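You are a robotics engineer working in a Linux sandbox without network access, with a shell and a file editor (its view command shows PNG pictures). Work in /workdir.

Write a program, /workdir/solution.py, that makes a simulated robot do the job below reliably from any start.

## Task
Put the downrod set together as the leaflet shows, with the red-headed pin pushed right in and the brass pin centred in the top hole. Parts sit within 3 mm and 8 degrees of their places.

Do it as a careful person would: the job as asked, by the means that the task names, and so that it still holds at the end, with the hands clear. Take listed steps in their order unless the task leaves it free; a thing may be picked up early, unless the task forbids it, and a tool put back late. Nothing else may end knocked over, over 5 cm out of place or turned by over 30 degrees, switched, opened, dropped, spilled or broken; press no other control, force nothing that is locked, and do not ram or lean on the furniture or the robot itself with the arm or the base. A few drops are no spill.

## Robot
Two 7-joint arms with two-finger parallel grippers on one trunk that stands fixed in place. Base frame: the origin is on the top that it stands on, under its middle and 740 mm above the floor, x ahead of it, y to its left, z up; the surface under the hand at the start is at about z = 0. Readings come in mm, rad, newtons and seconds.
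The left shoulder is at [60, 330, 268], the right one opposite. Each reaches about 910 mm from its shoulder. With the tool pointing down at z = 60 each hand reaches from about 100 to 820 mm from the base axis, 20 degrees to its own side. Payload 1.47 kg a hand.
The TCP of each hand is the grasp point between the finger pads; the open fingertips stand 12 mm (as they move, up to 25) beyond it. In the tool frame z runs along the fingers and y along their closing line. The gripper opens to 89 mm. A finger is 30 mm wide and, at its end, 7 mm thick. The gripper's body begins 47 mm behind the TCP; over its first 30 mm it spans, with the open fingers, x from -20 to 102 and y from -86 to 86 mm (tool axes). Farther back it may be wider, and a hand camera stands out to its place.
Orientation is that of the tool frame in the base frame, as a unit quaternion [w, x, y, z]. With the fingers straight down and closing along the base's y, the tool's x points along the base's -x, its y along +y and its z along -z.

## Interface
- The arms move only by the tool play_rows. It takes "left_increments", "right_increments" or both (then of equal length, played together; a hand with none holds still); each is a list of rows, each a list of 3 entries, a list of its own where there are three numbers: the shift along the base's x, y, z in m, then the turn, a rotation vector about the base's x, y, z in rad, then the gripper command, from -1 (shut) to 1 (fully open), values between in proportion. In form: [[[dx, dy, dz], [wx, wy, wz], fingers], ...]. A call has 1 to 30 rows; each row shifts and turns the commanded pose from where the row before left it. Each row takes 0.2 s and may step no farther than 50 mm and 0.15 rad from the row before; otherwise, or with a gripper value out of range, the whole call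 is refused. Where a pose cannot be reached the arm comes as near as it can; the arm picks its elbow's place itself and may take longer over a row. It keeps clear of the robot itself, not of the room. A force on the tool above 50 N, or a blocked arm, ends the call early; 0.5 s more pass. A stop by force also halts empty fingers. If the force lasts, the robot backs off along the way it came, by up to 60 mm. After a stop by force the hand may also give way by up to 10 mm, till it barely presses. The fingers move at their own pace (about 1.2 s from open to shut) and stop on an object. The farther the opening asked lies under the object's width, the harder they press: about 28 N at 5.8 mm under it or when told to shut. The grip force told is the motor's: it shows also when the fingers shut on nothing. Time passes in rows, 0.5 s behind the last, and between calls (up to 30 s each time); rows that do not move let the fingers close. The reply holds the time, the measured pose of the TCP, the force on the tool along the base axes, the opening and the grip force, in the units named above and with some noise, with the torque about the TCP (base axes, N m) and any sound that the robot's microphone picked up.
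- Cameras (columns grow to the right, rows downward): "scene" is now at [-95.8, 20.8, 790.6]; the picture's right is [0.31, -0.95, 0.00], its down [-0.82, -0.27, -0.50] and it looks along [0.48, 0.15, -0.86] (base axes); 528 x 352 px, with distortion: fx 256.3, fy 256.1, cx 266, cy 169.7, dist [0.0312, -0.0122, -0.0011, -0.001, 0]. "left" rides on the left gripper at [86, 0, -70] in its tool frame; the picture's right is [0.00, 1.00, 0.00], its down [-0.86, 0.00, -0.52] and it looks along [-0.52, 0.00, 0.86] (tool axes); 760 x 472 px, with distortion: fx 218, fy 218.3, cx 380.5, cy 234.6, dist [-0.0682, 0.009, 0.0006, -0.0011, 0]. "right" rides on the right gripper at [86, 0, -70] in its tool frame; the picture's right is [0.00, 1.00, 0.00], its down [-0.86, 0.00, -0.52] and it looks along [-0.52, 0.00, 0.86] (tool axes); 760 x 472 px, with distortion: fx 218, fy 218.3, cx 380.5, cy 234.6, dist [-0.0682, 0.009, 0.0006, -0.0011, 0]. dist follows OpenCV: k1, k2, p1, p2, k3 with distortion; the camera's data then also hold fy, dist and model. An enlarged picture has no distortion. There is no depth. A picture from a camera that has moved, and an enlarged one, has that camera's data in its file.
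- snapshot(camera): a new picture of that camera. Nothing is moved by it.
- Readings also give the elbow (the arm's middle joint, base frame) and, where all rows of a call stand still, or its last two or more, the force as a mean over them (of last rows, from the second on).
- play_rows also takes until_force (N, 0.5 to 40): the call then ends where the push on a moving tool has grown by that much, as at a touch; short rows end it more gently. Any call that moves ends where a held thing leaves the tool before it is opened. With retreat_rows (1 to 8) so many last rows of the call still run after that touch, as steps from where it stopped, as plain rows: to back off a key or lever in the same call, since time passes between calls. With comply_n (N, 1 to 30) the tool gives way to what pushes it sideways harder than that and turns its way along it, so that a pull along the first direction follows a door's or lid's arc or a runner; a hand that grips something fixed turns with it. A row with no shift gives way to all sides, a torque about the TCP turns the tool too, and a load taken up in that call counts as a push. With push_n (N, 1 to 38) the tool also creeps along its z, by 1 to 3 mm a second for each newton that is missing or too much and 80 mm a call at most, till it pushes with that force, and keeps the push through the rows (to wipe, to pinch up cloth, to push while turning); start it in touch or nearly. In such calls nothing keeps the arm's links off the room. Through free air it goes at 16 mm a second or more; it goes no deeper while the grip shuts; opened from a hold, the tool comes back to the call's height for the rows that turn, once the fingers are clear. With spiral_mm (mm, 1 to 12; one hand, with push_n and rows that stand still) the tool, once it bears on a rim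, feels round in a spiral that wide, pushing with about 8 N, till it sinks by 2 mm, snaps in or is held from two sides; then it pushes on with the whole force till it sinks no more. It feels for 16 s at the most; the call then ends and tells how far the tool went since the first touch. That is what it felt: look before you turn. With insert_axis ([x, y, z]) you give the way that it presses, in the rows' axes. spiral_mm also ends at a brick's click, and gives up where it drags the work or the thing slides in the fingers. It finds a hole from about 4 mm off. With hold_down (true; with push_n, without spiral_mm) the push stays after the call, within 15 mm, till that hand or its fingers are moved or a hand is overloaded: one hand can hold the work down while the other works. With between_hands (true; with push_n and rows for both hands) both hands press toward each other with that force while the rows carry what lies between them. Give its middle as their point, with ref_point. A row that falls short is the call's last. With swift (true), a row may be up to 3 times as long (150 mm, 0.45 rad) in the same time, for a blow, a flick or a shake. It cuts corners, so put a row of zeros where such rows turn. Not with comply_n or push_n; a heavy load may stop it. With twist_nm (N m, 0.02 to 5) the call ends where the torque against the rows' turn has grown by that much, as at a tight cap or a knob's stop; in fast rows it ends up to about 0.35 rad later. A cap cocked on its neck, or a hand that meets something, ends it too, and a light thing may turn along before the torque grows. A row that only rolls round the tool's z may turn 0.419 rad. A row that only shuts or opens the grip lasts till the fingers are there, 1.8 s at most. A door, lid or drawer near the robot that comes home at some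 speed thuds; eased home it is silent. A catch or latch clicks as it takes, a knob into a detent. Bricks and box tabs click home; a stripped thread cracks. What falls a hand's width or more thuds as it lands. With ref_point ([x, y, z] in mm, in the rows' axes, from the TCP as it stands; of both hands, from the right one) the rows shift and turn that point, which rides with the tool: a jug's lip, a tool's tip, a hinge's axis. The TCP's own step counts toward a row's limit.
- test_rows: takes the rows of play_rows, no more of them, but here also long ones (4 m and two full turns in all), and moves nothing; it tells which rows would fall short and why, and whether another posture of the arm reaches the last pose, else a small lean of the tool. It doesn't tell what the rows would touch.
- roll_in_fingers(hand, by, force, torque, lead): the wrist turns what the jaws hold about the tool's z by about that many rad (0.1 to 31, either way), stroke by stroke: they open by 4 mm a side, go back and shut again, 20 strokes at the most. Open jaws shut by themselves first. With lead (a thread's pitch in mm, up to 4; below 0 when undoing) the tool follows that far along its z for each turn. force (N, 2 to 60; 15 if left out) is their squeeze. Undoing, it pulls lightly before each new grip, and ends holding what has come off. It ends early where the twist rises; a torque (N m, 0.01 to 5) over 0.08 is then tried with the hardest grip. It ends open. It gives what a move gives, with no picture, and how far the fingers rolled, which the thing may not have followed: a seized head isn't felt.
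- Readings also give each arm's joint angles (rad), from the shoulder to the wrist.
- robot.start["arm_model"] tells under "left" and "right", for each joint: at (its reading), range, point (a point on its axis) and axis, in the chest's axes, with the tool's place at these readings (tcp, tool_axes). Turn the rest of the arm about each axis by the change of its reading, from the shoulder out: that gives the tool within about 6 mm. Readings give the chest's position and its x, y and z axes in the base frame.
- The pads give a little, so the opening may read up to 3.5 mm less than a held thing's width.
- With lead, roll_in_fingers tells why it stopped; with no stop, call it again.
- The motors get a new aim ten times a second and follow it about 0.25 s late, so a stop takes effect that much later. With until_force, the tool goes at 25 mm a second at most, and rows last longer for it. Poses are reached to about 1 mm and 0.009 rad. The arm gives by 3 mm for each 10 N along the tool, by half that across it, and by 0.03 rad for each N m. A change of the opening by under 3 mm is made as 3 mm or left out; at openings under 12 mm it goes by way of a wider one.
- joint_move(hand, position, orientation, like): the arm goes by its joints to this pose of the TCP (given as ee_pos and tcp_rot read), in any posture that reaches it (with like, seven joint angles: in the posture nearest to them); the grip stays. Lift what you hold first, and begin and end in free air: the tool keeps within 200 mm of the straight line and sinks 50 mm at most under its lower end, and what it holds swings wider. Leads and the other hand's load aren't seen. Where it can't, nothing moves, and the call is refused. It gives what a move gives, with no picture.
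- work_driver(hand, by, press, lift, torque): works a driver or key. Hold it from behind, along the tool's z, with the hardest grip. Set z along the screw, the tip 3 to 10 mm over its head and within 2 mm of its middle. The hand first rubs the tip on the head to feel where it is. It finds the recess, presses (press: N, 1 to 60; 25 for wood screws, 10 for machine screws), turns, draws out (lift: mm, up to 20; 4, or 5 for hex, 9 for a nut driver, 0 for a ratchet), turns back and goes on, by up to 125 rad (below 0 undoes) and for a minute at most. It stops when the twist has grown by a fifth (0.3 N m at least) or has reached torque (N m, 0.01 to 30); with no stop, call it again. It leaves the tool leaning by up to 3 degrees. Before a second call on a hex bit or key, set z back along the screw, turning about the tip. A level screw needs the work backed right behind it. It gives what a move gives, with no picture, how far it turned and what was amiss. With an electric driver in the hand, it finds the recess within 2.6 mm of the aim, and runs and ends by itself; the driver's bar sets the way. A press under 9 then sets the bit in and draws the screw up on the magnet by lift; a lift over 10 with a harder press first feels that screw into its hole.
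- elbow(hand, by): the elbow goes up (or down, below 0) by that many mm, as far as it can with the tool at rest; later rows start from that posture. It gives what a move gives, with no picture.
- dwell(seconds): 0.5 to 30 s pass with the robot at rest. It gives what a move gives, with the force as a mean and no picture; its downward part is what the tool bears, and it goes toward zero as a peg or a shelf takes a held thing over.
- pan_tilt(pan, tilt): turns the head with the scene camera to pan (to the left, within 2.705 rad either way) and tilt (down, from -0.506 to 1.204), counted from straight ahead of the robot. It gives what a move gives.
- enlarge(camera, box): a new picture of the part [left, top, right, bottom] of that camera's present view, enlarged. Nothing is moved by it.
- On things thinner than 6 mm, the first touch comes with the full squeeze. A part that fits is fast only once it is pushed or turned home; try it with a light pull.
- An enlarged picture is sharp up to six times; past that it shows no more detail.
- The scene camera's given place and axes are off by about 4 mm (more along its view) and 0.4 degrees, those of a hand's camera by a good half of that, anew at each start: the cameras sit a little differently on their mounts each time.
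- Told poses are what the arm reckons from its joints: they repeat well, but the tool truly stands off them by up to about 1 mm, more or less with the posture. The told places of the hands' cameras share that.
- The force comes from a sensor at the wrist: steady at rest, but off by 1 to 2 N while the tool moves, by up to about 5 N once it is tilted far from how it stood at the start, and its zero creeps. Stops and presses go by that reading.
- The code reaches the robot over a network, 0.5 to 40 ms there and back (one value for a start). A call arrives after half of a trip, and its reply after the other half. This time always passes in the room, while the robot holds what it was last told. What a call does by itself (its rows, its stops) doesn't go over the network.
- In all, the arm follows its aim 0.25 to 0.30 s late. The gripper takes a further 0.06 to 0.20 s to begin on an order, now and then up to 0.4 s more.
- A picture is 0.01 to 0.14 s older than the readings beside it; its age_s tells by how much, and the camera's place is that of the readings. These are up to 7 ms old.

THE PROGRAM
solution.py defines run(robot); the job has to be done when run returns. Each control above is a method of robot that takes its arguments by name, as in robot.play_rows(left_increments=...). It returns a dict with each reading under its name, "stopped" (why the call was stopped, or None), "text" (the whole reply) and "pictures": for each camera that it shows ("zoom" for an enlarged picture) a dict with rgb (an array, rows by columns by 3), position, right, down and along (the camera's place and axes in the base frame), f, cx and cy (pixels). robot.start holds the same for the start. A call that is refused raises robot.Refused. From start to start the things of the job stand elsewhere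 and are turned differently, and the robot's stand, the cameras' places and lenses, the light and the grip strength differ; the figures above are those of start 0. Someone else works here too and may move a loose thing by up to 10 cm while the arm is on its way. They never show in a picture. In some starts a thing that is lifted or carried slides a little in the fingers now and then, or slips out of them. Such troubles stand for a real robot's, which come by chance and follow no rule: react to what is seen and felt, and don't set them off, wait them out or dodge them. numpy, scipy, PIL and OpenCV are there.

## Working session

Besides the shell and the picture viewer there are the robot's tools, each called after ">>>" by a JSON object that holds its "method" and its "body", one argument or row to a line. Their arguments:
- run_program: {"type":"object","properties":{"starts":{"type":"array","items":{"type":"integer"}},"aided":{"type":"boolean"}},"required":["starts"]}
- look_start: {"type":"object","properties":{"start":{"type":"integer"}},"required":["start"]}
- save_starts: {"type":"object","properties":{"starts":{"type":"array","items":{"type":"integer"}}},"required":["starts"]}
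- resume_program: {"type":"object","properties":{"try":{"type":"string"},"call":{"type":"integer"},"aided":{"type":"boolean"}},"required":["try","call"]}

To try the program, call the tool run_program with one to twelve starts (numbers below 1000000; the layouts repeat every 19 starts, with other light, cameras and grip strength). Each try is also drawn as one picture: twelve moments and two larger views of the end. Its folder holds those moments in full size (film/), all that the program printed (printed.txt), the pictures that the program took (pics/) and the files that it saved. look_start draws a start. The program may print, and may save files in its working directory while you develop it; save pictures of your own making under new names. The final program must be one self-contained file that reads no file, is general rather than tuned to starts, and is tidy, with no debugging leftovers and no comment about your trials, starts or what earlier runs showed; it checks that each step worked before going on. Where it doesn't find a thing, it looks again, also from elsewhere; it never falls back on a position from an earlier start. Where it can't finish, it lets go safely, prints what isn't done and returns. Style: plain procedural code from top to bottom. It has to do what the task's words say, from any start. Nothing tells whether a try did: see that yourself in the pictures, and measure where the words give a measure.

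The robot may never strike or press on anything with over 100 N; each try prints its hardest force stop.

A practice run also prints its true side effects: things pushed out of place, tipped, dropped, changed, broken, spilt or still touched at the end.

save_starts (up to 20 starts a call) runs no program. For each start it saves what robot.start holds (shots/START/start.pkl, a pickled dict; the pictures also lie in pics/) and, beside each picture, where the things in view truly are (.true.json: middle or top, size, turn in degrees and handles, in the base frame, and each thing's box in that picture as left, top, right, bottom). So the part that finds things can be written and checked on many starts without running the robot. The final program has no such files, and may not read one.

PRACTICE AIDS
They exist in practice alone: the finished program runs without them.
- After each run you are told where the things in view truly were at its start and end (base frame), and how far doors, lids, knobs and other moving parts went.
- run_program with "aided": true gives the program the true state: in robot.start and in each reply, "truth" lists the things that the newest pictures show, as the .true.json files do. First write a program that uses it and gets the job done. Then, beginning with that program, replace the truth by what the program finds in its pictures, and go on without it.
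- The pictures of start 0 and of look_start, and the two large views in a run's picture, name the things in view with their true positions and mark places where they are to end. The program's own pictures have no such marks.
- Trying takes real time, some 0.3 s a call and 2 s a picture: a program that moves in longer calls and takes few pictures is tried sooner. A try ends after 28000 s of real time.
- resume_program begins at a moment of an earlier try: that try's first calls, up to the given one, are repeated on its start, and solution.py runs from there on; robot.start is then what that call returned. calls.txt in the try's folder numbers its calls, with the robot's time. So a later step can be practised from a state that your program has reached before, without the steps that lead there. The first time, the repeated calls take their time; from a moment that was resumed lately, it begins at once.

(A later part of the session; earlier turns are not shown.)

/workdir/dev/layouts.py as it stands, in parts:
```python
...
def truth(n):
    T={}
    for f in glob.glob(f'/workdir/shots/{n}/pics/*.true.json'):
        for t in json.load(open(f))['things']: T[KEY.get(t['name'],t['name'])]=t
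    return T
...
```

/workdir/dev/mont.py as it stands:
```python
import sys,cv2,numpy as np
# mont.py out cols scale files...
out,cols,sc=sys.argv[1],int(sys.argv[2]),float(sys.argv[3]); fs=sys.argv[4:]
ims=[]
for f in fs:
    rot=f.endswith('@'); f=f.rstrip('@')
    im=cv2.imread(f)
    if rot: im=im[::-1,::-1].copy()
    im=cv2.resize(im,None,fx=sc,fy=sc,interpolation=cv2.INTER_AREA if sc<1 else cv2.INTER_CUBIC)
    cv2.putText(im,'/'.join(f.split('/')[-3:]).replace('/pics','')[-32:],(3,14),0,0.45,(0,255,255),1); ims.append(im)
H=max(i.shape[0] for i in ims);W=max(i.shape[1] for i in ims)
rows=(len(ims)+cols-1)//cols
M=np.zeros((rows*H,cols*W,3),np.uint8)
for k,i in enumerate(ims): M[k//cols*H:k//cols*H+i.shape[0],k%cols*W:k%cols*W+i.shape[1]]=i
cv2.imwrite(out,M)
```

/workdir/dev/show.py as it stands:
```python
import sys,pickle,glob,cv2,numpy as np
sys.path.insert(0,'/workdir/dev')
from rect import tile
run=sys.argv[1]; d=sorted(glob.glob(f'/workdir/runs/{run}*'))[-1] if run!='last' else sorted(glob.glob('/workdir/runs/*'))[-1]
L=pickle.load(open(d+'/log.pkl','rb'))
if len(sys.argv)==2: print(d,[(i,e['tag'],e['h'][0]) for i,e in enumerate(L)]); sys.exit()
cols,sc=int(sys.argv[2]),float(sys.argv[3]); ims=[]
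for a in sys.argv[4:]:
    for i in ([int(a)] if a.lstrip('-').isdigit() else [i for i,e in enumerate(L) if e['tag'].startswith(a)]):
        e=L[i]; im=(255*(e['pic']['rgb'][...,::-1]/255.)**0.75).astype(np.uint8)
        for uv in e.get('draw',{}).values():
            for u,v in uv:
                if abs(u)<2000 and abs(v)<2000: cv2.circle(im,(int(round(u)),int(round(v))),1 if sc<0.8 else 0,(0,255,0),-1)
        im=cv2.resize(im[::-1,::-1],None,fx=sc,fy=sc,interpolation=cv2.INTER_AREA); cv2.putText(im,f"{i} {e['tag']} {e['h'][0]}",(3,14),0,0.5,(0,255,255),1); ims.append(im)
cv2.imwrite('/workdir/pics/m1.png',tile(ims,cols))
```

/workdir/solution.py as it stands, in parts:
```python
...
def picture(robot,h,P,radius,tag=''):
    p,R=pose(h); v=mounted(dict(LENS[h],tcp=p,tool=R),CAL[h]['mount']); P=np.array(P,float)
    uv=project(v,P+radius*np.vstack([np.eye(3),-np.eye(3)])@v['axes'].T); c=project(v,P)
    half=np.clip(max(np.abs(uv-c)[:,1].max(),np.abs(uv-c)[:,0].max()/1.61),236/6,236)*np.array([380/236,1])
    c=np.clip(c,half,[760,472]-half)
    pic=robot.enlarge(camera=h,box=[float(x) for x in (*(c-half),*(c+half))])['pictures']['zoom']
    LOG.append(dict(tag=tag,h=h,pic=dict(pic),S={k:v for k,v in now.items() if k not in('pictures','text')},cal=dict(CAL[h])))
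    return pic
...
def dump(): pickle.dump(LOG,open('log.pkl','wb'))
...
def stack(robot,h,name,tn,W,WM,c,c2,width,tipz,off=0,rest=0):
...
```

>>> {"method": "resume_program", "body": {
  "try": "010_start0",
  "call": 129,
  "aided": true
}}

```text
start 0: the program ran to its end; ended at 383 s after 161 calls; force stops 0; side effects: none; picture: runs/011_start0/film.png
truly, at the start (base frame, mm): motor coupling middle [408.0, 221.0, 18.0], turned -171.0 degrees; short downrod middle [370.0, 405.0, 73.0], turned -60.0 degrees; red-headed pin middle [428.0, 70.0, 5.0], turned -121.0 degrees; coupling cover middle [204.0, 430.0, 23.0], turned 135.0 degrees; trim ring middle [300.0, 315.0, 6.0], turned 62.0 degrees; ceiling cup middle [410.0, -83.0, 23.0], turned -43.0 degrees; hanger ball middle [190.0, 142.0, 15.0], turned -90.0 degrees; brass pin middle [302.0, 55.0, 6.0], turned -131.0 degrees; downrod leaflet middle [613.0, 196.0, 133.0], turned -93.0 degrees
truly, at the end (base frame, mm): motor coupling middle [321.0, 170.0, 18.0], turned -176.0 degrees; short downrod middle [321.0, 170.0, 78.0], turned 4.0 degrees; red-headed pin middle [316.0, 170.0, 22.0], turned -177.0 degrees; coupling cover middle [321.0, 170.0, 29.0], turned 107.0 degrees; trim ring middle [321.0, 170.0, 58.0], turned 62.0 degrees; ceiling cup middle [322.0, 171.0, 86.0], turned -78.0 degrees; hanger ball middle [322.0, 171.0, 81.0], turned -154.0 degrees; brass pin middle [302.0, 55.0, 6.0], turned -131.0 degrees
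 0.878, 0.555]
in hand [ 0.09  0.64 25.41] [ 0.2  -0.17 25.34] [-0.  0.  1.] 0.7483972766817071
top [320.86 170.23 149.85] 0.6793339827405687
down 271.4 [320.4 170.1 107.6] F [0.3, 0.0, -0.7] w 48.0 27.3 [1.014, -0.407, -0.501, 2.777, -0.272, 0.742, 0.752]

    truth trim ring [320.0, 170.0, 88.0] 62.0 0


    truth trim ring [321.0, 170.0, 58.0] 62.0 0
    truth motor coupling [321.0, 170.0, 18.0] -176.0 0
    truth short downrod [321.0, 170.0, 78.0] 3.0 0
    truth red-headed pin [316.0, 170.0, 22.0] -177.0 56
cup [410.39 -82.93  -0.05] 0.7432211994093633
at 300.4 [ 438.3 -124.4   61.4] F [0.1, 0.2, 0.2] w 21.6 0.0 [0.346, 0.162, 0.148, 2.388, -0.038, 0.595, -0.075]
gripped 302.7 [ 438.2 -124.4   61.5] F [-0.2, 0.3, 0.5] w 5.6 27.4 [0.346, 0.162, 0.15, 2.388, -0.035, 0.595, -0.079]
lifted 304.2 [ 438.2 -124.2  121.1] F [0.0, 0.2, -0.8] w 5.6 26.9 [0.34, 0.026, 0.159, 2.344, -0.003, 0.771, -0.099]
in hand [  0.56 -49.65  61.77] [  0.27 -46.05  62.85] [-0.01  0.02  1.  ] 0.678880896391882
top [321.51 169.85 149.85] 0.7114178627789948
down 323.5 [321.7 124.1 125.8] F [0.1, 0.6, 0.6] w 5.6 27.4 [0.632, 0.319, 0.447, 1.979, -0.176, 0.871, 1.178]

    truth ceiling cup [322.0, 171.0, 86.0] -78.0 1


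    truth ceiling cup [322.0, 170.0, 86.0] -78.0 0
    truth motor coupling [321.0, 170.0, 18.0] -176.0 0
    truth short downrod [321.0, 170.0, 78.0] 3.0 0
    truth red-headed pin [316.0, 170.0, 22.0] -177.0 56
ball [163.4  124.37  -0.22] 0.6047410453480867
at 345.5 [163.2 124.4  43.3] F [0.0, 0.2, 0.2] w 65.7 0.0 [0.787, 0.353, 0.555, 2.25, -0.326, 0.613, 0.583]
gripped 348.4 [162.5 124.2  43.1] F [0.0, -0.1, 0.5] w 45.6 27.4 [0.784, 0.353, 0.559, 2.248, -0.318, 0.616, 0.574]
lifted 350.0 [162.9 124.  103.1] F [-0.2, 0.2, -0.1] w 45.6 27.3 [0.724, 0.204, 0.634, 2.225, -0.173, 0.759, 0.471]
in hand [ 0.77  0.75 43.32] [ 0.52  0.13 42.96] [-0.    0.01  1.  ] 0.6196311457219669
top [321.46 170.04 150.06] 0.5298497088006391
  stopped: stopped in row 3 (right hand): the force on the tool changed by as much as was asked; the commanded pose now lies on the row's line, as far along as the tool got
down 369.1 [321.  170.5 108.8] F [0.0, 0.0, 1.0] w 45.2 26.9 [0.705, 0.48, 0.438, 1.806, -0.25, 0.906, 1.253]

    truth hanger ball [322.0, 171.0, 81.0] -154.0 0


    truth hanger ball [322.0, 171.0, 81.0] -154.0 0
    truth motor coupling [321.0, 170.0, 18.0] -176.0 0
    truth short downrod [321.0, 170.0, 78.0] 4.0 0
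    truth red-headed pin [316.0, 170.0, 22.0] -177.0 56
```

```bash
cd /workdir; head -30 runs/011_start0/printed.txt; grep -c thud runs/011_start0/calls.txt; python3 dev/show.py last; python3 dev/show.py last 4 0.5 cover rodtop over after ring cup ball
```

```text
[('motor coupling', [321.0, 170.0, 18.0]), ('short downrod', [321.0, 170.0, 78.0]), ('red-headed pin', [316.0, 170.0, 22.0]), ('coupling cover', [204.0, 430.0, 23.0]), ('trim ring', [300.0, 315.0, 6.0]), ('ceiling cup', [410.0, -83.0, 23.0]), ('hanger ball', [163.0, 125.0, 15.0]), ('brass pin', [302.0, 55.0, 6.0]), ('downrod leaflet', [613.0, 196.0, 133.0])]
cover [203.93 430.61  -0.41] 0.5963471047345409
at 205.1 [204.  431.2  60.2] F [0.2, -0.1, -0.1] w 53.6 0.0 [0.087, -1.372, -1.162, 3.152, -1.157, 1.37, 0.691]
gripped 207.7 [204.  431.2  60.2] F [-0.1, -0.1, 0.1] w 33.2 28.2 [0.086, -1.372, -1.162, 3.152, -1.157, 1.37, 0.689]
lifted 209.2 [203.8 430.4 120.4] F [0.1, -0.1, -0.7] w 33.2 27.7 [0.173, -1.501, -0.866, 3.058, -0.857, 1.557, 0.705]
in hand [-0.05  0.17 60.61] [-0.36 -0.39 60.19] [0.01 0.01 1.  ] 0.6282585393332276
top [320.75 169.91 149.72] 0.7718753144928838
down 229.0 [321.  170.3 108.1] F [0.1, -0.2, -0.7] w 32.8 28.1 [1.021, -0.405, -0.504, 2.773, -0.281, 0.749, 0.763]

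    truth coupling cover [320.0, 170.0, 70.0] 104.0 0


    truth coupling cover [321.0, 170.0, 29.0] 107.0 0
    truth motor coupling [321.0, 170.0, 18.0] -176.0 0
    truth short downrod [321.0, 170.0, 78.0] 3.0 0
    truth red-headed pin [316.0, 170.0, 22.0] -177.0 56
ring [299.84 315.46   0.19] 0.689588927553636
at 249.6 [299.4 315.9  25.5] F [0.3, -0.1, -0.3] w 68.5 0.0 [0.794, -0.401, -0.976, 3.012, -0.773, 0.485, 0.571]
gripped 252.5 [299.9 316.1  25.6] F [0.4, -0.1, -0.2] w 48.0 27.6 [0.805, -0.4, -0.983, 3.007, -0.759, 0.49, 0.56]
lifted 254.1 [299.5 316.5  85.6] F [0.3, 0.0, -0.7] w 48.0 27.1 [0.712, -0.754, -0.81, 2.974, -0.698, 0.878, 0.555]
in hand [ 0.09  0.64 25.41] [ 0.2  -0.17 25.34] [-0.  0.  1.] 0.7483972766817071
top [320.86 170.23 149.85] 0.6793339827405687
down 271.4 [320.4 170.1 107.6] F [0.3, 0.0, -0.7] w 48.0 27.3 [1.014, -0.407, -0.501, 2.777, -0.272, 0.742, 0.752]

    truth trim ring [320.0, 170.0, 88.0] 62.0 0


    truth trim ring [321.0, 170.0, 58.0] 62.0 0
    truth motor coupling [321.0, 170.0, 18.0] -176.0 0
    truth short downrod [321.0, 170.0, 78.0] 3.0 0
0
/workdir/runs/011_start0 [(0, 'cover', 'l'), (1, 'coverheld', 'l'), (2, 'rodtop', 'l'), (3, 'over', 'l'), (4, 'after', 'l'), (5, 'ring', 'l'), (6, 'ringheld', 'l'), (7, 'rodtop', 'l'), (8, 'over', 'l'), (9, 'after', 'l'), (10, 'cup', 'r'), (11, 'cupheld', 'r'), (12, 'rodtop', 'r'), (13, 'over', 'r'), (14, 'after', 'r'), (15, 'ball', 'r'), (16, 'ballheld', 'r'), (17, 'rodtop', 'r'), (18, 'over', 'r'), (19, 'after', 'r')]
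```

View /workdir/pics/m1.png

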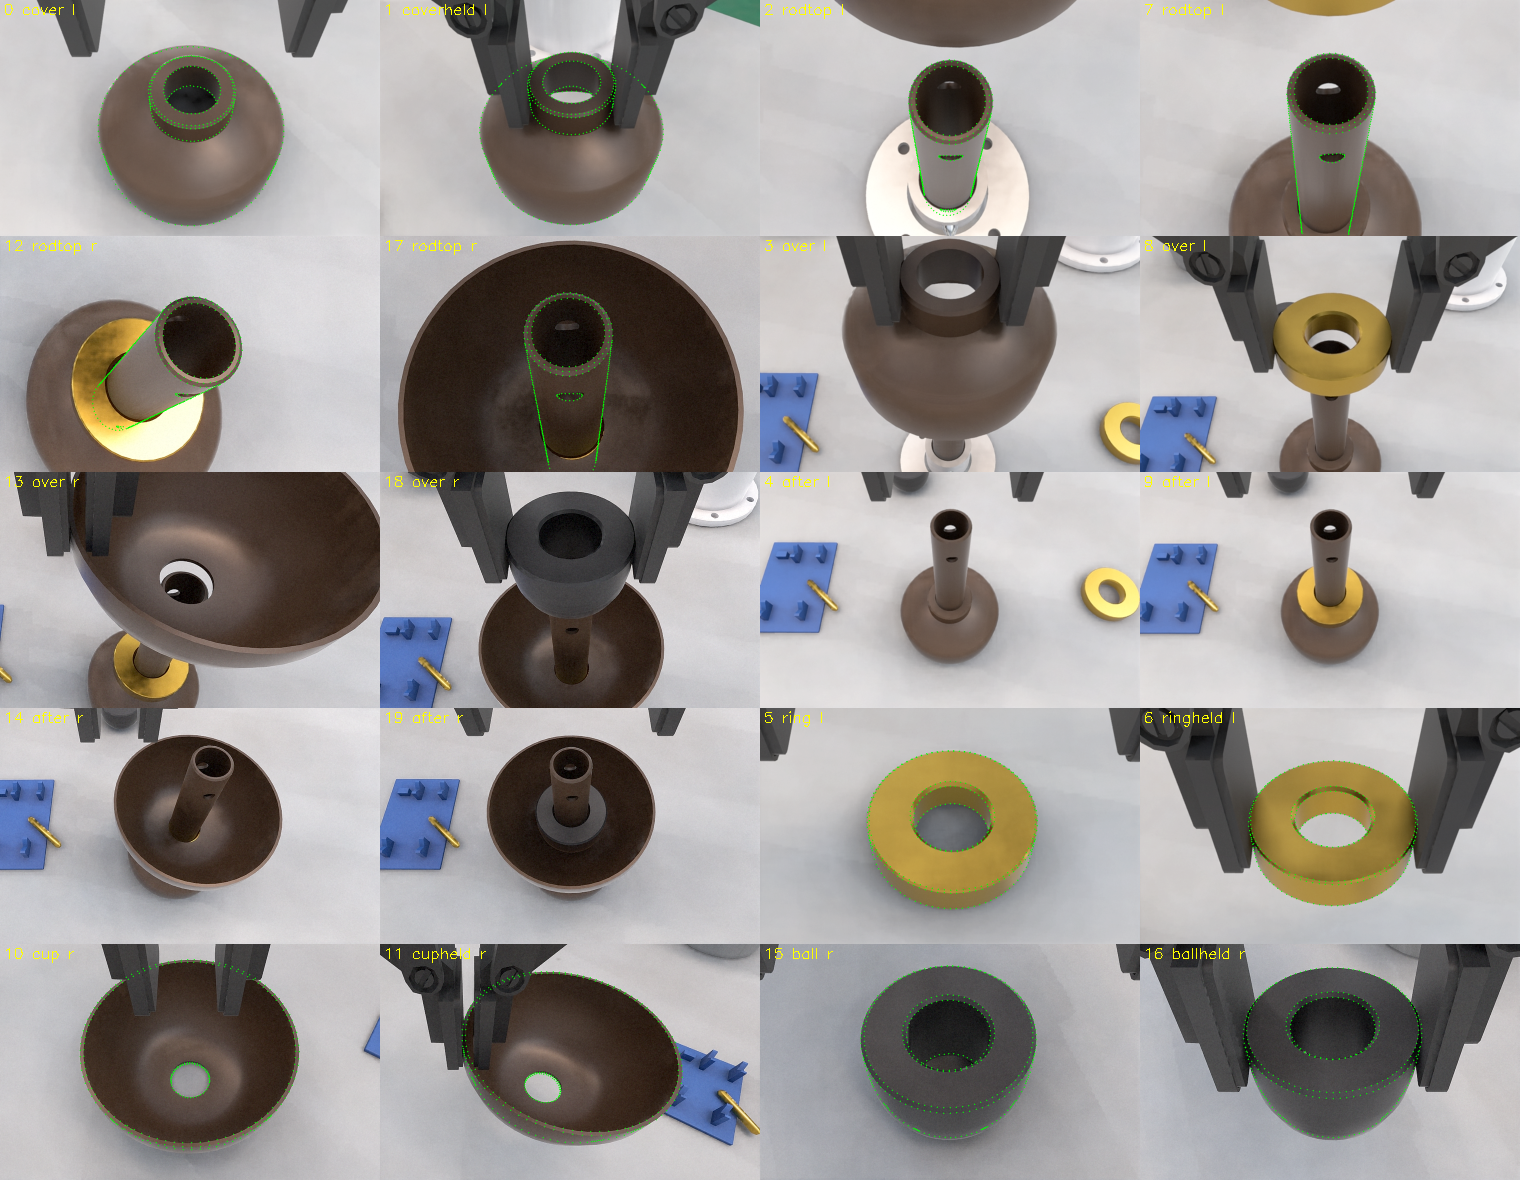

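View /workdir/runs/011_start0/film.png

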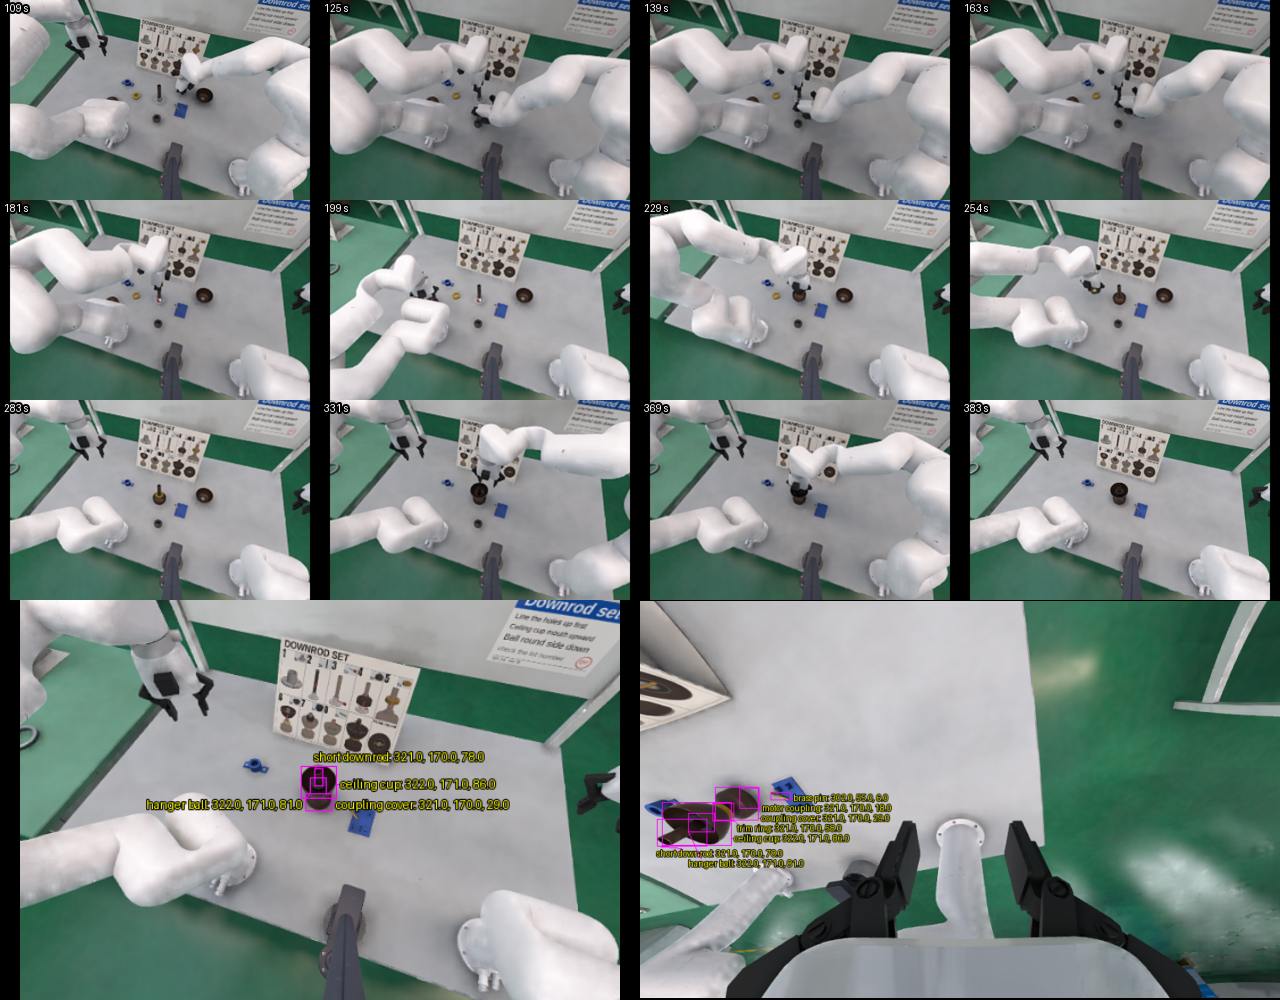

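```bash
cd /workdir; python3 - <<'E'
import pickle,numpy as np,sys
sys.path.insert(0,'dev')
from layouts import truth
np.set_printoptions(precision=2,suppress=True,linewidth=200)
S=pickle.load(open('shots/0/start.pkl','rb'))
print(S.keys())
import pprint; pprint.pprint(S['arm_model']['left'],width=200)
for n in range(19):
    S=pickle.load(open(f'shots/{n}/start.pkl','rb')); t=truth(n)['leaflet']
    print(n,S['left_ee_pos'],S['left_tcp_rot'],S['right_ee_pos'],S['right_tcp_rot'],S['arm_model']['left']['joints'][0]['point'] if 'joints' in S['arm_model']['left'] else '',t['centre'],t['yaw'],S.get('head pan, tilt'))
E
python3 dev/mont.py pics/m1.png 3 0.66 shots/6/pics/000_scene.png shots/6/pics/000_left.png@ shots/6/pics/000_right.png@ shots/11/pics/000_scene.png shots/11/pics/000_left.png@ shots/11/pics/000_right.png@ shots/9/pics/000_scene.png shots/9/pics/000_left.png@ shots/9/pics/000_right.png@
```

```text
dict_keys(['stopped', 'text', 'time_s', 'left_ee_pos', 'left_tcp_rot', 'left_force', 'left_moment', 'left_grip_width', 'left_grip_force', 'left_joint angles', 'left_elbow', 'right_ee_pos', 'right_tcp_rot', 'right_force', 'right_moment', 'right_grip_width', 'right_grip_force', 'right_joint angles', 'right_elbow', 'chest position', 'chest axes', 'head pan, tilt', 'pictures', 'arm_model'])
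{'at': [-0.48398, -0.27035, 0.1302, 2.2527, 0.03787, 1.15733, 2.76774],
 'axis': [[0.0, 0.0, -1.0], [-0.4653, 0.8851, 0.0], [0.2364, 0.1243, -0.9637], [-0.3506, 0.9359, 0.0347], [-0.8525, -0.3342, 0.4018], [-0.365, 0.931, 0.0], [0.0, 0.0, 1.0]],
 'point': [[60.0, 330.0, 0.0], [60.0, 330.0, 0.0], [-9.3, 293.6, 282.4], [38.3, 310.9, 296.3], [360.4, 434.0, 229.6], [360.4, 434.0, 229.6], [431.1, 461.7, 132.6]],
 'range': [[-3.05433, 3.05433], [-2.02458, 2.05949], [-3.05433, 3.05433], [-0.05236, 3.15905], [-3.05433, 3.05433], [-1.65806, 3.10669], [-3.05433, 3.05433]],
 'slides': [False, False, False, False, False, False, False],
 'tcp': [431.1, 461.8, -17.2],
 'tool_axes': [[-1.0, 0.0003, 0.0], [0.0003, 1.0, 0.0], [0.0, 0.0, -1.0]]}
0 [431.3, 461.9, 250.7] [0.0, 0.0, 1.0, 0.0] [385.1, 71.8, 343.2] [0.0, 0.0, 1.0, 0.0]  [613.0, 196.0, 133.0] -93.0 [0.314, 1.045]
1 [394.2, 510.2, 349.5] [0.0, 0.001, 1.0, 0.0] [461.6, 23.5, 337.3] [0.0, -0.001, 1.0, 0.0]  [570.0, 238.0, 133.0] -91.0 [0.698, 1.086]
2 [349.5, 449.4, 349.6] [-0.002, 0.0, 1.0, 0.001] [460.7, 40.9, 254.0] [0.0, 0.0, 1.0, 0.0]  [616.0, 171.0, 133.0] -88.0 [0.229, 1.119]
3 [349.7, 464.6, 280.0] [0.0, 0.0, 1.0, 0.0] [456.8, 72.7, 253.1] [0.0, 0.0, 1.0, 0.0]  [622.0, 146.0, 133.0] -91.0 [0.216, 1.098]
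4 [494.3, 428.2, 307.7] [0.0, 0.0, 1.0, 0.0] [390.5, -28.2, 329.8] [0.0, 0.0, 1.0, -0.001]  [553.0, 253.0, 133.0] -83.0 [0.208, 1.058]
5 [440.8, 464.7, 300.8] [0.0, 0.001, 1.0, 0.0] [386.9, 60.5, 311.9] [0.0, 0.0, 1.0, 0.0]  [597.0, 38.0, 133.0] -84.0 [0.047, 1.03]
6 [462.7, -13.2, 279.6] [0.0, -0.001, 1.0, 0.0] [417.4, -485.0, 268.4] [0.0, 0.0, 1.0, 0.0]  [491.0, 63.0, 133.0] -46.0 [-0.417, 1.004]
7 [353.7, 298.4, 337.0] [0.0, 0.0, 1.0, 0.0] [388.5, -48.7, 327.6] [0.001, 0.0, 1.0, 0.001]  [596.0, -3.0, 133.0] -94.0 [0.084, 1.098]
8 [349.9, 515.5, 350.6] [0.001, 0.0, 1.0, 0.0] [462.5, 15.6, 324.2] [0.002, 0.001, 1.0, -0.001]  [592.0, 300.0, 133.0] -93.0 [0.908, 1.148]
9 [375.5, 110.9, 324.7] [0.0, 0.0, 1.0, 0.0] [429.7, -264.3, 286.4] [0.0, 0.001, 1.0, 0.0]  [617.0, 3.0, 133.0] -90.0 [0.126, 1.112]
10 [484.0, 238.6, 241.9] [0.0, 0.0, 1.0, 0.0] [368.7, -131.8, 338.6] [0.0, 0.0, 1.0, 0.0]  [581.0, -36.0, 133.0] -86.0 [-0.138, 1.096]
11 [389.0, -42.9, 338.2] [0.0, 0.0, 1.0, 0.001] [347.5, -396.2, 346.5] [0.0, 0.0, 1.0, 0.001]  [526.0, 68.0, 133.0] -44.0 [-0.298, 1.052]
12 [435.1, 498.8, 345.9] [0.001, 0.0, 1.0, -0.001] [461.8, 29.7, 256.6] [0.001, 0.0, 1.0, 0.0]  [602.0, 229.0, 133.0] -94.0 [0.339, 1.086]
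13 [462.6, 0.5, 332.7] [0.0, 0.0, 1.0, 0.0] [374.7, -366.7, 330.9] [0.0, -0.001, 1.0, -0.001]  [598.0, -75.0, 133.0] -84.0 [-0.37, 1.162]
14 [450.5, 357.6, 301.5] [-0.001, -0.001, 1.0, 0.001] [457.6, -67.6, 251.8] [0.0, -0.001, 1.0, 0.0]  [554.0, 242.0, 133.0] -82.0 [0.639, 1.018]
15 [394.2, 242.2, 271.7] [0.0, 0.001, 1.0, 0.0] [387.5, -56.5, 335.1] [0.0, 0.0, 1.0, 0.0]  [579.0, 168.0, 133.0] -92.0 [0.136, 1.175]
16 [345.7, 498.1, 349.9] [0.0, 0.001, 1.0, 0.0] [462.6, 12.2, 273.3] [0.0, 0.0, 1.0, 0.0]  [585.0, 65.0, 133.0] -94.0 [0.368, 1.107]
17 [491.3, 395.5, 265.7] [0.0, 0.0, 1.0, -0.001] [505.4, -0.6, 266.5] [0.0, 0.0, 1.0, 0.0]  [593.0, 36.0, 133.0] -98.0 [0.202, 1.093]
18 [420.9, 192.2, 246.5] [0.0, 0.0, 1.0, -0.001] [368.0, -132.7, 346.4] [0.0, 0.0, 1.0, 0.0]  [608.0, 120.0, 133.0] -98.0 [-0.077, 1.126]
```

View /workdir/pics/m1.png

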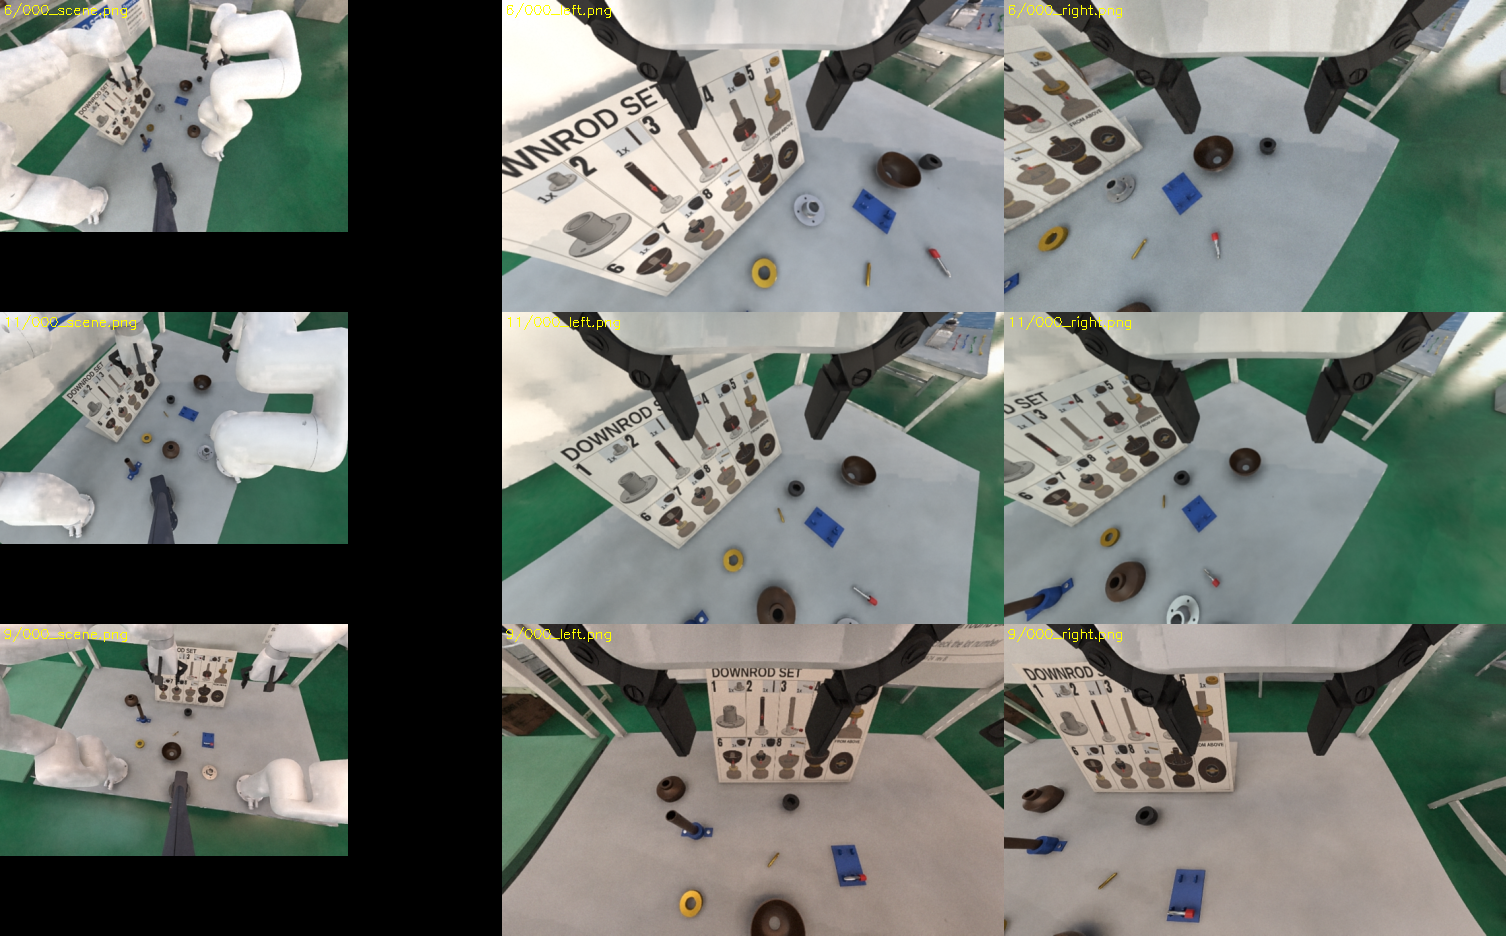

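```bash
mkdir -p /workdir/src; cd /workdir; cat > src/a_head.py <<'E'
"""Puts the downrod set together: coupling, rod, red-headed pin, cover, ring, cup, ball, brass pin.

Lengths are in mm and angles in rad. A pose is a pair (origin, axes) in the base frame. Every part
is a solid of revolution about its z; it is measured by fitting its outline to a hand's picture.
"""
import cv2
import numpy as np
from scipy.optimize import least_squares
from scipy.spatial.transform import Rotation

UP = np.array([0.0, 0.0, 1.0])
LEVEL = np.eye(3)


class Setback(Exception):
    """A step did not work out; the text says what was seen or felt."""


# ---------------------------------------------------------------- geometry

def turn(vector):
    return Rotation.from_rotvec(vector).as_matrix()


def turn_between(old, new):
    return Rotation.from_matrix(new @ old.T).as_rotvec()


def unit(v):
    return v / np.maximum(np.linalg.norm(v, axis=-1, keepdims=True), 1e-9)


def wrap(angle):
    return (angle + np.pi) % (2 * np.pi) - np.pi


def heading(angle):
    return np.stack([np.cos(angle), np.sin(angle), 0.0 * angle], -1)


def bearing(v):
    return np.arctan2(v[1], v[0])


def flat(point):
    return np.array([point[0], point[1], 0.0])


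def apart(a, b):
    return np.hypot(a[0] - b[0], a[1] - b[1])


def align(old, new):
    """The smallest turn that takes one direction to the other."""
    axis = np.cross(old, new)
    return turn(unit(axis) * np.arctan2(np.linalg.norm(axis), old @ new))


def axes_along(direction):
    """Axes with z along the direction and y level."""
    z = unit(direction)
    y = unit(np.cross(UP, z))
    return np.column_stack([np.cross(y, z), y, z])


def compose(outer, inner):
    return outer[0] + outer[1] @ inner[0], outer[1] @ inner[1]


def relative(frame, pose):
    return frame[1].T @ (pose[0] - frame[0]), frame[1].T @ pose[1]


def shifted(pose, by):
    return pose[0] + by, pose[1]


def circle(radius, z, count):
    return radius * heading(np.arange(count) * 2 * np.pi / count) + z * UP


def block(*spans, gap):
    """A grid of points that fills the box with these (low, high) spans."""
    lines = [np.linspace(a, b, int(np.ceil(abs(b - a) / gap)) + 1) for a, b in spans]
    return np.stack(np.meshgrid(*lines, indexing="ij"), -1).reshape(-1, len(spans))

E
cat > dev/survey_data.py <<'E'
import pickle
SIDE={'left':1,'right':-1}
SHOULDER={'left':np.array([60.,330.,0]),'right':np.array([60.,-330.,0])}
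now={}; aim={}; jaws={'left':1.0,'right':1.0}
def tool_axes(cam,pitch=0.,roll=0.):
    return turn(UP*cam)@turn([0,pitch,0])@turn([roll,0,0])@np.diag([1.,-1,-1])
def pose(h):
    w,x,y,z=now[h+'_tcp_rot']; return np.array(now[h+'_ee_pos'],float),Rotation.from_quat([x,y,z,w]).as_matrix()
def rows_for(h,path):
    p,R=pose(h); rows=[]
    for q,Q in path:
        rows.append([((q-p)/1000).tolist(),turn_between(R,Q).tolist(),jaws[h]]); p,R=q,Q
    return rows
def follow(robot,h,path):
    rows=rows_for(h,path+path[-1:]*2)
    for i in range(0,len(rows),30):
        now.update(robot.play_rows(**{h+'_increments':rows[i:i+30]}))
        if now['stopped']: print('STOP',now['stopped'])
    print(h,np.round(pose(h)[0]-path[-1][0],1),now[h+'_joint angles'],now[h+'_elbow'])
def straight(a,b,step=40):
    (p,R),(q,Q)=a,b
    w=turn_between(R,Q); n=int(np.ceil(max(np.linalg.norm(q-p)/step,np.linalg.norm(w)/0.13,1e-3)))
    return [(p+(q-p)*s,turn(w*s)@R) for s in np.arange(1,n+1)/n]
def swing(h,a,b,step=40):
    (p,R),(q,Q)=a,b
    b0,b1=bearing(p-SHOULDER[h]),bearing(q-SHOULDER[h])
    c0,c1=[bearing(np.cross(UP,M[:,1])+M[:,0]) for M in (R,Q)]
    c0=b0+wrap(c0-b0); c1=b1+wrap(c1-b1)
    r0,r1=apart(p,SHOULDER[h]),apart(q,SHOULDER[h])
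    L0,L1=turn(-UP*c0)@R,turn(-UP*c1)@Q; w=turn_between(L0,L1)
    n=int(np.ceil(max(np.linalg.norm([r1-r0,max(r0,r1)*(b1-b0),q[2]-p[2]])/step,np.hypot(c1-c0,np.linalg.norm(w))/0.13,1e-3)))
    return [(SHOULDER[h]+UP*(p[2]+(q[2]-p[2])*s)+(r0+(r1-r0)*s)*heading(b0+(b1-b0)*s),turn(UP*(c0+(c1-c0)*s))@turn(w*s)@L0) for s in np.arange(1,n+1)/n]
def run(robot):
    now.update(robot.start); L=[]
    def keep(tag,r,cam):
        L.append(dict(tag=tag,pic=dict(r['pictures'][cam]),truth=r.get('truth')))
    home={h:(SHOULDER[h]+[0,215*SIDE[h],350],tool_axes(np.radians(170)*SIDE[h])) for h in SIDE}
    for h in SIDE:
        p,R=pose(h); follow(robot,h,straight((p,R),(flat(p)+360*UP,turn(-UP*SIDE[h]*now[h+'_joint angles'][6]/3)@R)))
    for h in SIDE:
        b=bearing(pose(h)[0]-SHOULDER[h]); mid=(SHOULDER[h]+230*heading(b)+360*UP,tool_axes(b+SIDE[h]*1.4))
        follow(robot,h,swing(h,pose(h),mid)+swing(h,mid,home[h]))
    robot.pan_tilt(pan=0.0,tilt=1.0)
    keep('scene',robot.snapshot(camera='scene'),'scene')
    keep('scenez',robot.enlarge(camera='scene',box=[66,10,462,274]),'zoom')
    for h,ys in (('left',(280,)),('right',(-280,0))):
        for y in ys:
            follow(robot,h,swing(h,pose(h),(np.array([364.,y,380]),tool_axes(0.))))
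            keep(h,robot.enlarge(camera=h,box=[180,25,580,273]),'zoom')
        follow(robot,h,swing(h,pose(h),home[h]))
    pickle.dump(L,open('log.pkl','wb'))
E
cat src/a_head.py dev/survey_data.py > solution.py
```

```text
(no output)
```

>>> {"method": "run_program", "body": {
  "starts": [0,6],
  "aided": true
}}

```text
start 0: the program ran to its end; ended at 46 s after 16 calls; force stops 0; side effects: none; picture: runs/012_start0/film.png
truly, at the start (base frame, mm): motor coupling middle [408.0, 221.0, 18.0], turned -171.0 degrees; short downrod middle [370.0, 405.0, 73.0], turned -60.0 degrees; red-headed pin middle [428.0, 70.0, 5.0], turned -121.0 degrees; coupling cover middle [204.0, 430.0, 23.0], turned 135.0 degrees; trim ring middle [300.0, 315.0, 6.0], turned 62.0 degrees; ceiling cup middle [410.0, -83.0, 23.0], turned -43.0 degrees; hanger ball middle [190.0, 142.0, 15.0], turned -90.0 degrees; brass pin middle [302.0, 55.0, 6.0], turned -131.0 degrees; downrod leaflet middle [613.0, 196.0, 133.0], turned -93.0 degrees
truly, at the end (base frame, mm): motor coupling middle [408.0, 221.0, 18.0], turned -171.0 degrees; short downrod middle [370.0, 405.0, 73.0], turned -60.0 degrees; red-headed pin middle [428.0, 70.0, 5.0], turned -121.0 degrees; coupling cover middle [204.0, 430.0, 23.0], turned 135.0 degrees; trim ring middle [300.0, 315.0, 6.0], turned 62.0 degrees; ceiling cup middle [410.0, -83.0, 23.0], turned -43.0 degrees; hanger ball middle [190.0, 142.0, 15.0], turned -90.0 degrees; brass pin middle [302.0, 55.0, 6.0], turned -131.0 degrees
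left [ 0.  -0.7  0.6] [-0.372, -0.279, 0.028, 1.95, 0.007, 1.475, 1.871] [32.2, 318.1, 564.0]
right [ 0.4 -0.3 -0.6] [0.838, 0.143, 0.059, 1.492, -0.01, 1.504, -1.494] [120.0, -258.0, 550.9]
left [-0.  -0.4 -0.3] [-0.866, -1.007, -0.353, 2.375, -0.304, 1.731, 1.855] [-96.9, 172.8, 466.0]
right [-1.5  0.1  0.5] [-0.709, -1.059, -0.417, 2.361, -0.372, 1.782, 1.962] [-130.0, -194.8, 452.9]
left [ 0.5  0.  -0.2] [0.36, -0.553, -0.133, 2.105, -0.073, 1.592, 0.243] [-40.1, 375.0, 545.2]
left [-0.2  0.   0.2] [-0.855, -1.0, -0.356, 2.367, -0.307, 1.74, 1.864] [-97.9, 176.1, 467.9]
right [-0.1  0.   0.2] [0.592, -0.592, -0.284, 2.11, -0.159, 1.599, 0.351] [-32.9, -410.1, 538.8]
right [-1.   0.5 -0.2] [0.759, -0.084, 0.065, 1.698, 0.009, 1.531, 0.817] [78.0, -308.8, 563.9]
right [ 1.2  0.2 -0.6] [-0.583, -1.101, -0.456, 2.354, -0.417, 1.822, 2.053] [-153.2, -217.0, 443.0]

start 6: the program ran to its end; ended at 35 s after 16 calls; force stops 3, the hardest at 63 N; side effects: none; picture: runs/012_start6/film.png
truly, at the start (base frame, mm): motor coupling middle [439.0, -144.0, 18.0], turned 145.0 degrees; short downrod middle [223.0, 18.0, 73.0], turned -15.0 degrees; red-headed pin middle [322.0, -409.0, 5.0], turned 17.0 degrees; coupling cover middle [184.0, -272.0, 23.0], turned -127.0 degrees; trim ring middle [320.0, -35.0, 6.0], turned -58.0 degrees; ceiling cup middle [525.0, -385.0, 23.0], turned 124.0 degrees; hanger ball middle [557.0, -522.0, 15.0], turned 147.0 degrees; brass pin middle [310.0, -244.0, 3.0], turned 155.0 degrees; downrod leaflet middle [491.0, 63.0, 133.0], turned -46.0 degrees
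truly, at the end (base frame, mm): motor coupling middle [439.0, -144.0, 18.0], turned 145.0 degrees; short downrod middle [223.0, 18.0, 73.0], turned -15.0 degrees; red-headed pin middle [322.0, -409.0, 5.0], turned 17.0 degrees; coupling cover middle [184.0, -272.0, 23.0], turned -127.0 degrees; trim ring middle [320.0, -35.0, 6.0], turned -58.0 degrees; ceiling cup middle [525.0, -385.0, 23.0], turned 124.0 degrees; hanger ball middle [557.0, -522.0, 15.0], turned 147.0 degrees; brass pin middle [310.0, -244.0, 3.0], turned 155.0 degrees
left [-0.6 -0.2 -0.1] [0.569, 0.192, 0.161, 1.428, -0.03, 1.524, -1.613] [146.2, 264.9, 545.9]
right [-0.4  0.2  0. ] [-0.942, -0.337, 0.435, 1.967, 0.14, 1.478, 1.752] [47.1, -275.0, 560.0]
STOP stopped in row 6 (left hand): the force on the tool passed its limit at 55 N (the readings are from after the stop); the commanded pose is now the measured one
left [ 194.2 -121.     4.9] [-0.342, -0.922, -0.031, 2.389, -0.07, 1.642, 1.457] [-130.0, 264.0, 487.0]
right [-0.2 -0.3  0.4] [-1.299, -0.909, -0.147, 2.382, -0.117, 1.665, 1.573] [-1.0, -139.8, 489.1]
STOP stopped in row 4 (left hand): the force on the tool passed its limit at 63 N (the readings are from after the stop); the commanded pose is now the measured one
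left [-92.6 127.5 -18.8] [-0.272, -0.99, -0.033, 2.429, -0.045, 1.555, 1.34] [-148.0, 274.0, 473.0]
STOP stopped in row 4 (left hand): the force on the tool passed its limit at 50 N (the readings are from after the stop); the commanded pose is now the measured one
left [ 185.  -102.6    9.2] [-0.358, -0.993, -0.061, 2.424, -0.115, 1.602, 1.374] [-143.8, 256.9, 472.0]
right [-0.4  0.  -0.1] [-0.136, -0.571, 0.202, 2.11, 0.112, 1.593, 0.04] [-53.1, -304.0, 541.9]
right [ 0.5 -0.1  0. ] [0.031, -0.117, 0.733, 1.698, 0.082, 1.531, 0.756] [63.0, -295.1, 563.9]
right [-0.8  0.4 -0.3] [-1.206, -0.925, -0.197, 2.382, -0.155, 1.674, 1.627] [-22.1, -144.0, 484.9]
```

View /workdir/runs/012_start6/film.png

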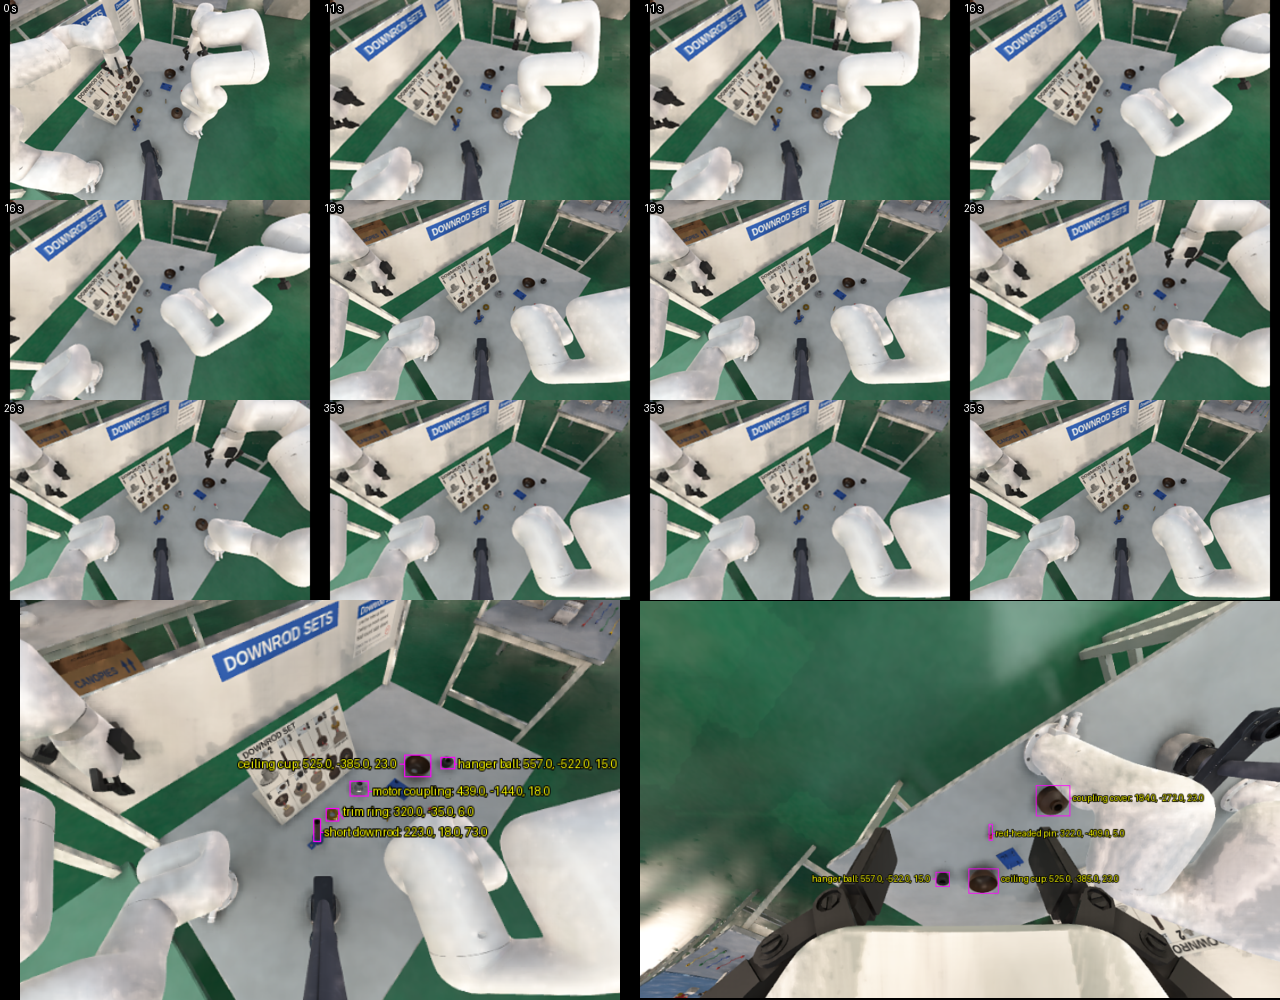

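```bash
cd /workdir; python3 - <<'E'
s=open('dev/survey_data.py').read()
i=s.index("    home={h:")
s=s[:i]+'''    home={}
    for h in SIDE:
        p,R=pose(h); follow(robot,h,straight((p,R),(flat(p)+360*UP,turn(-UP*SIDE[h]*now[h+'_joint angles'][6]/3)@R)))
    for h in SIDE:
        b=bearing(pose(h)[0]-SHOULDER[h]); home[h]=(SHOULDER[h]+220*heading(b)+360*UP,tool_axes(b+SIDE[h]*1.4))
        follow(robot,h,swing(h,pose(h),home[h]))
    robot.pan_tilt(pan=0.0,tilt=0.9)
    keep('scene',robot.snapshot(camera='scene'),'scene')
    keep('scenez',robot.enlarge(camera='scene',box=[66,30,462,294]),'zoom')
    straight_table=abs([t for t in L[0]['truth'] if 'leaf' in t['name']][0]['yaw']+90)<20
    for h in SIDE:
        if straight_table or h=='right':
            b=SIDE[h]*0.95; home[h]=(SHOULDER[h]+300*heading(b)+340*UP,tool_axes(b+SIDE[h]*1.0)); follow(robot,h,swing(h,pose(h),home[h]))
    for h,ys in (('left',(280,)),('right',(-280,0))):
        if h=='left' and not straight_table: continue
        for y in ys:
            follow(robot,h,swing(h,pose(h),(np.array([364. if straight_table or y else 300,y,380]),tool_axes(0.))))
            keep(h,robot.enlarge(camera=h,box=[180,25,580,273]),'zoom')
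        follow(robot,h,swing(h,pose(h),home[h]))
    pickle.dump(L,open('log.pkl','wb'))
'''
open('dev/survey_data.py','w').write(s)
E
cat src/a_head.py dev/survey_data.py > solution.py
```

```text
(no output)
```

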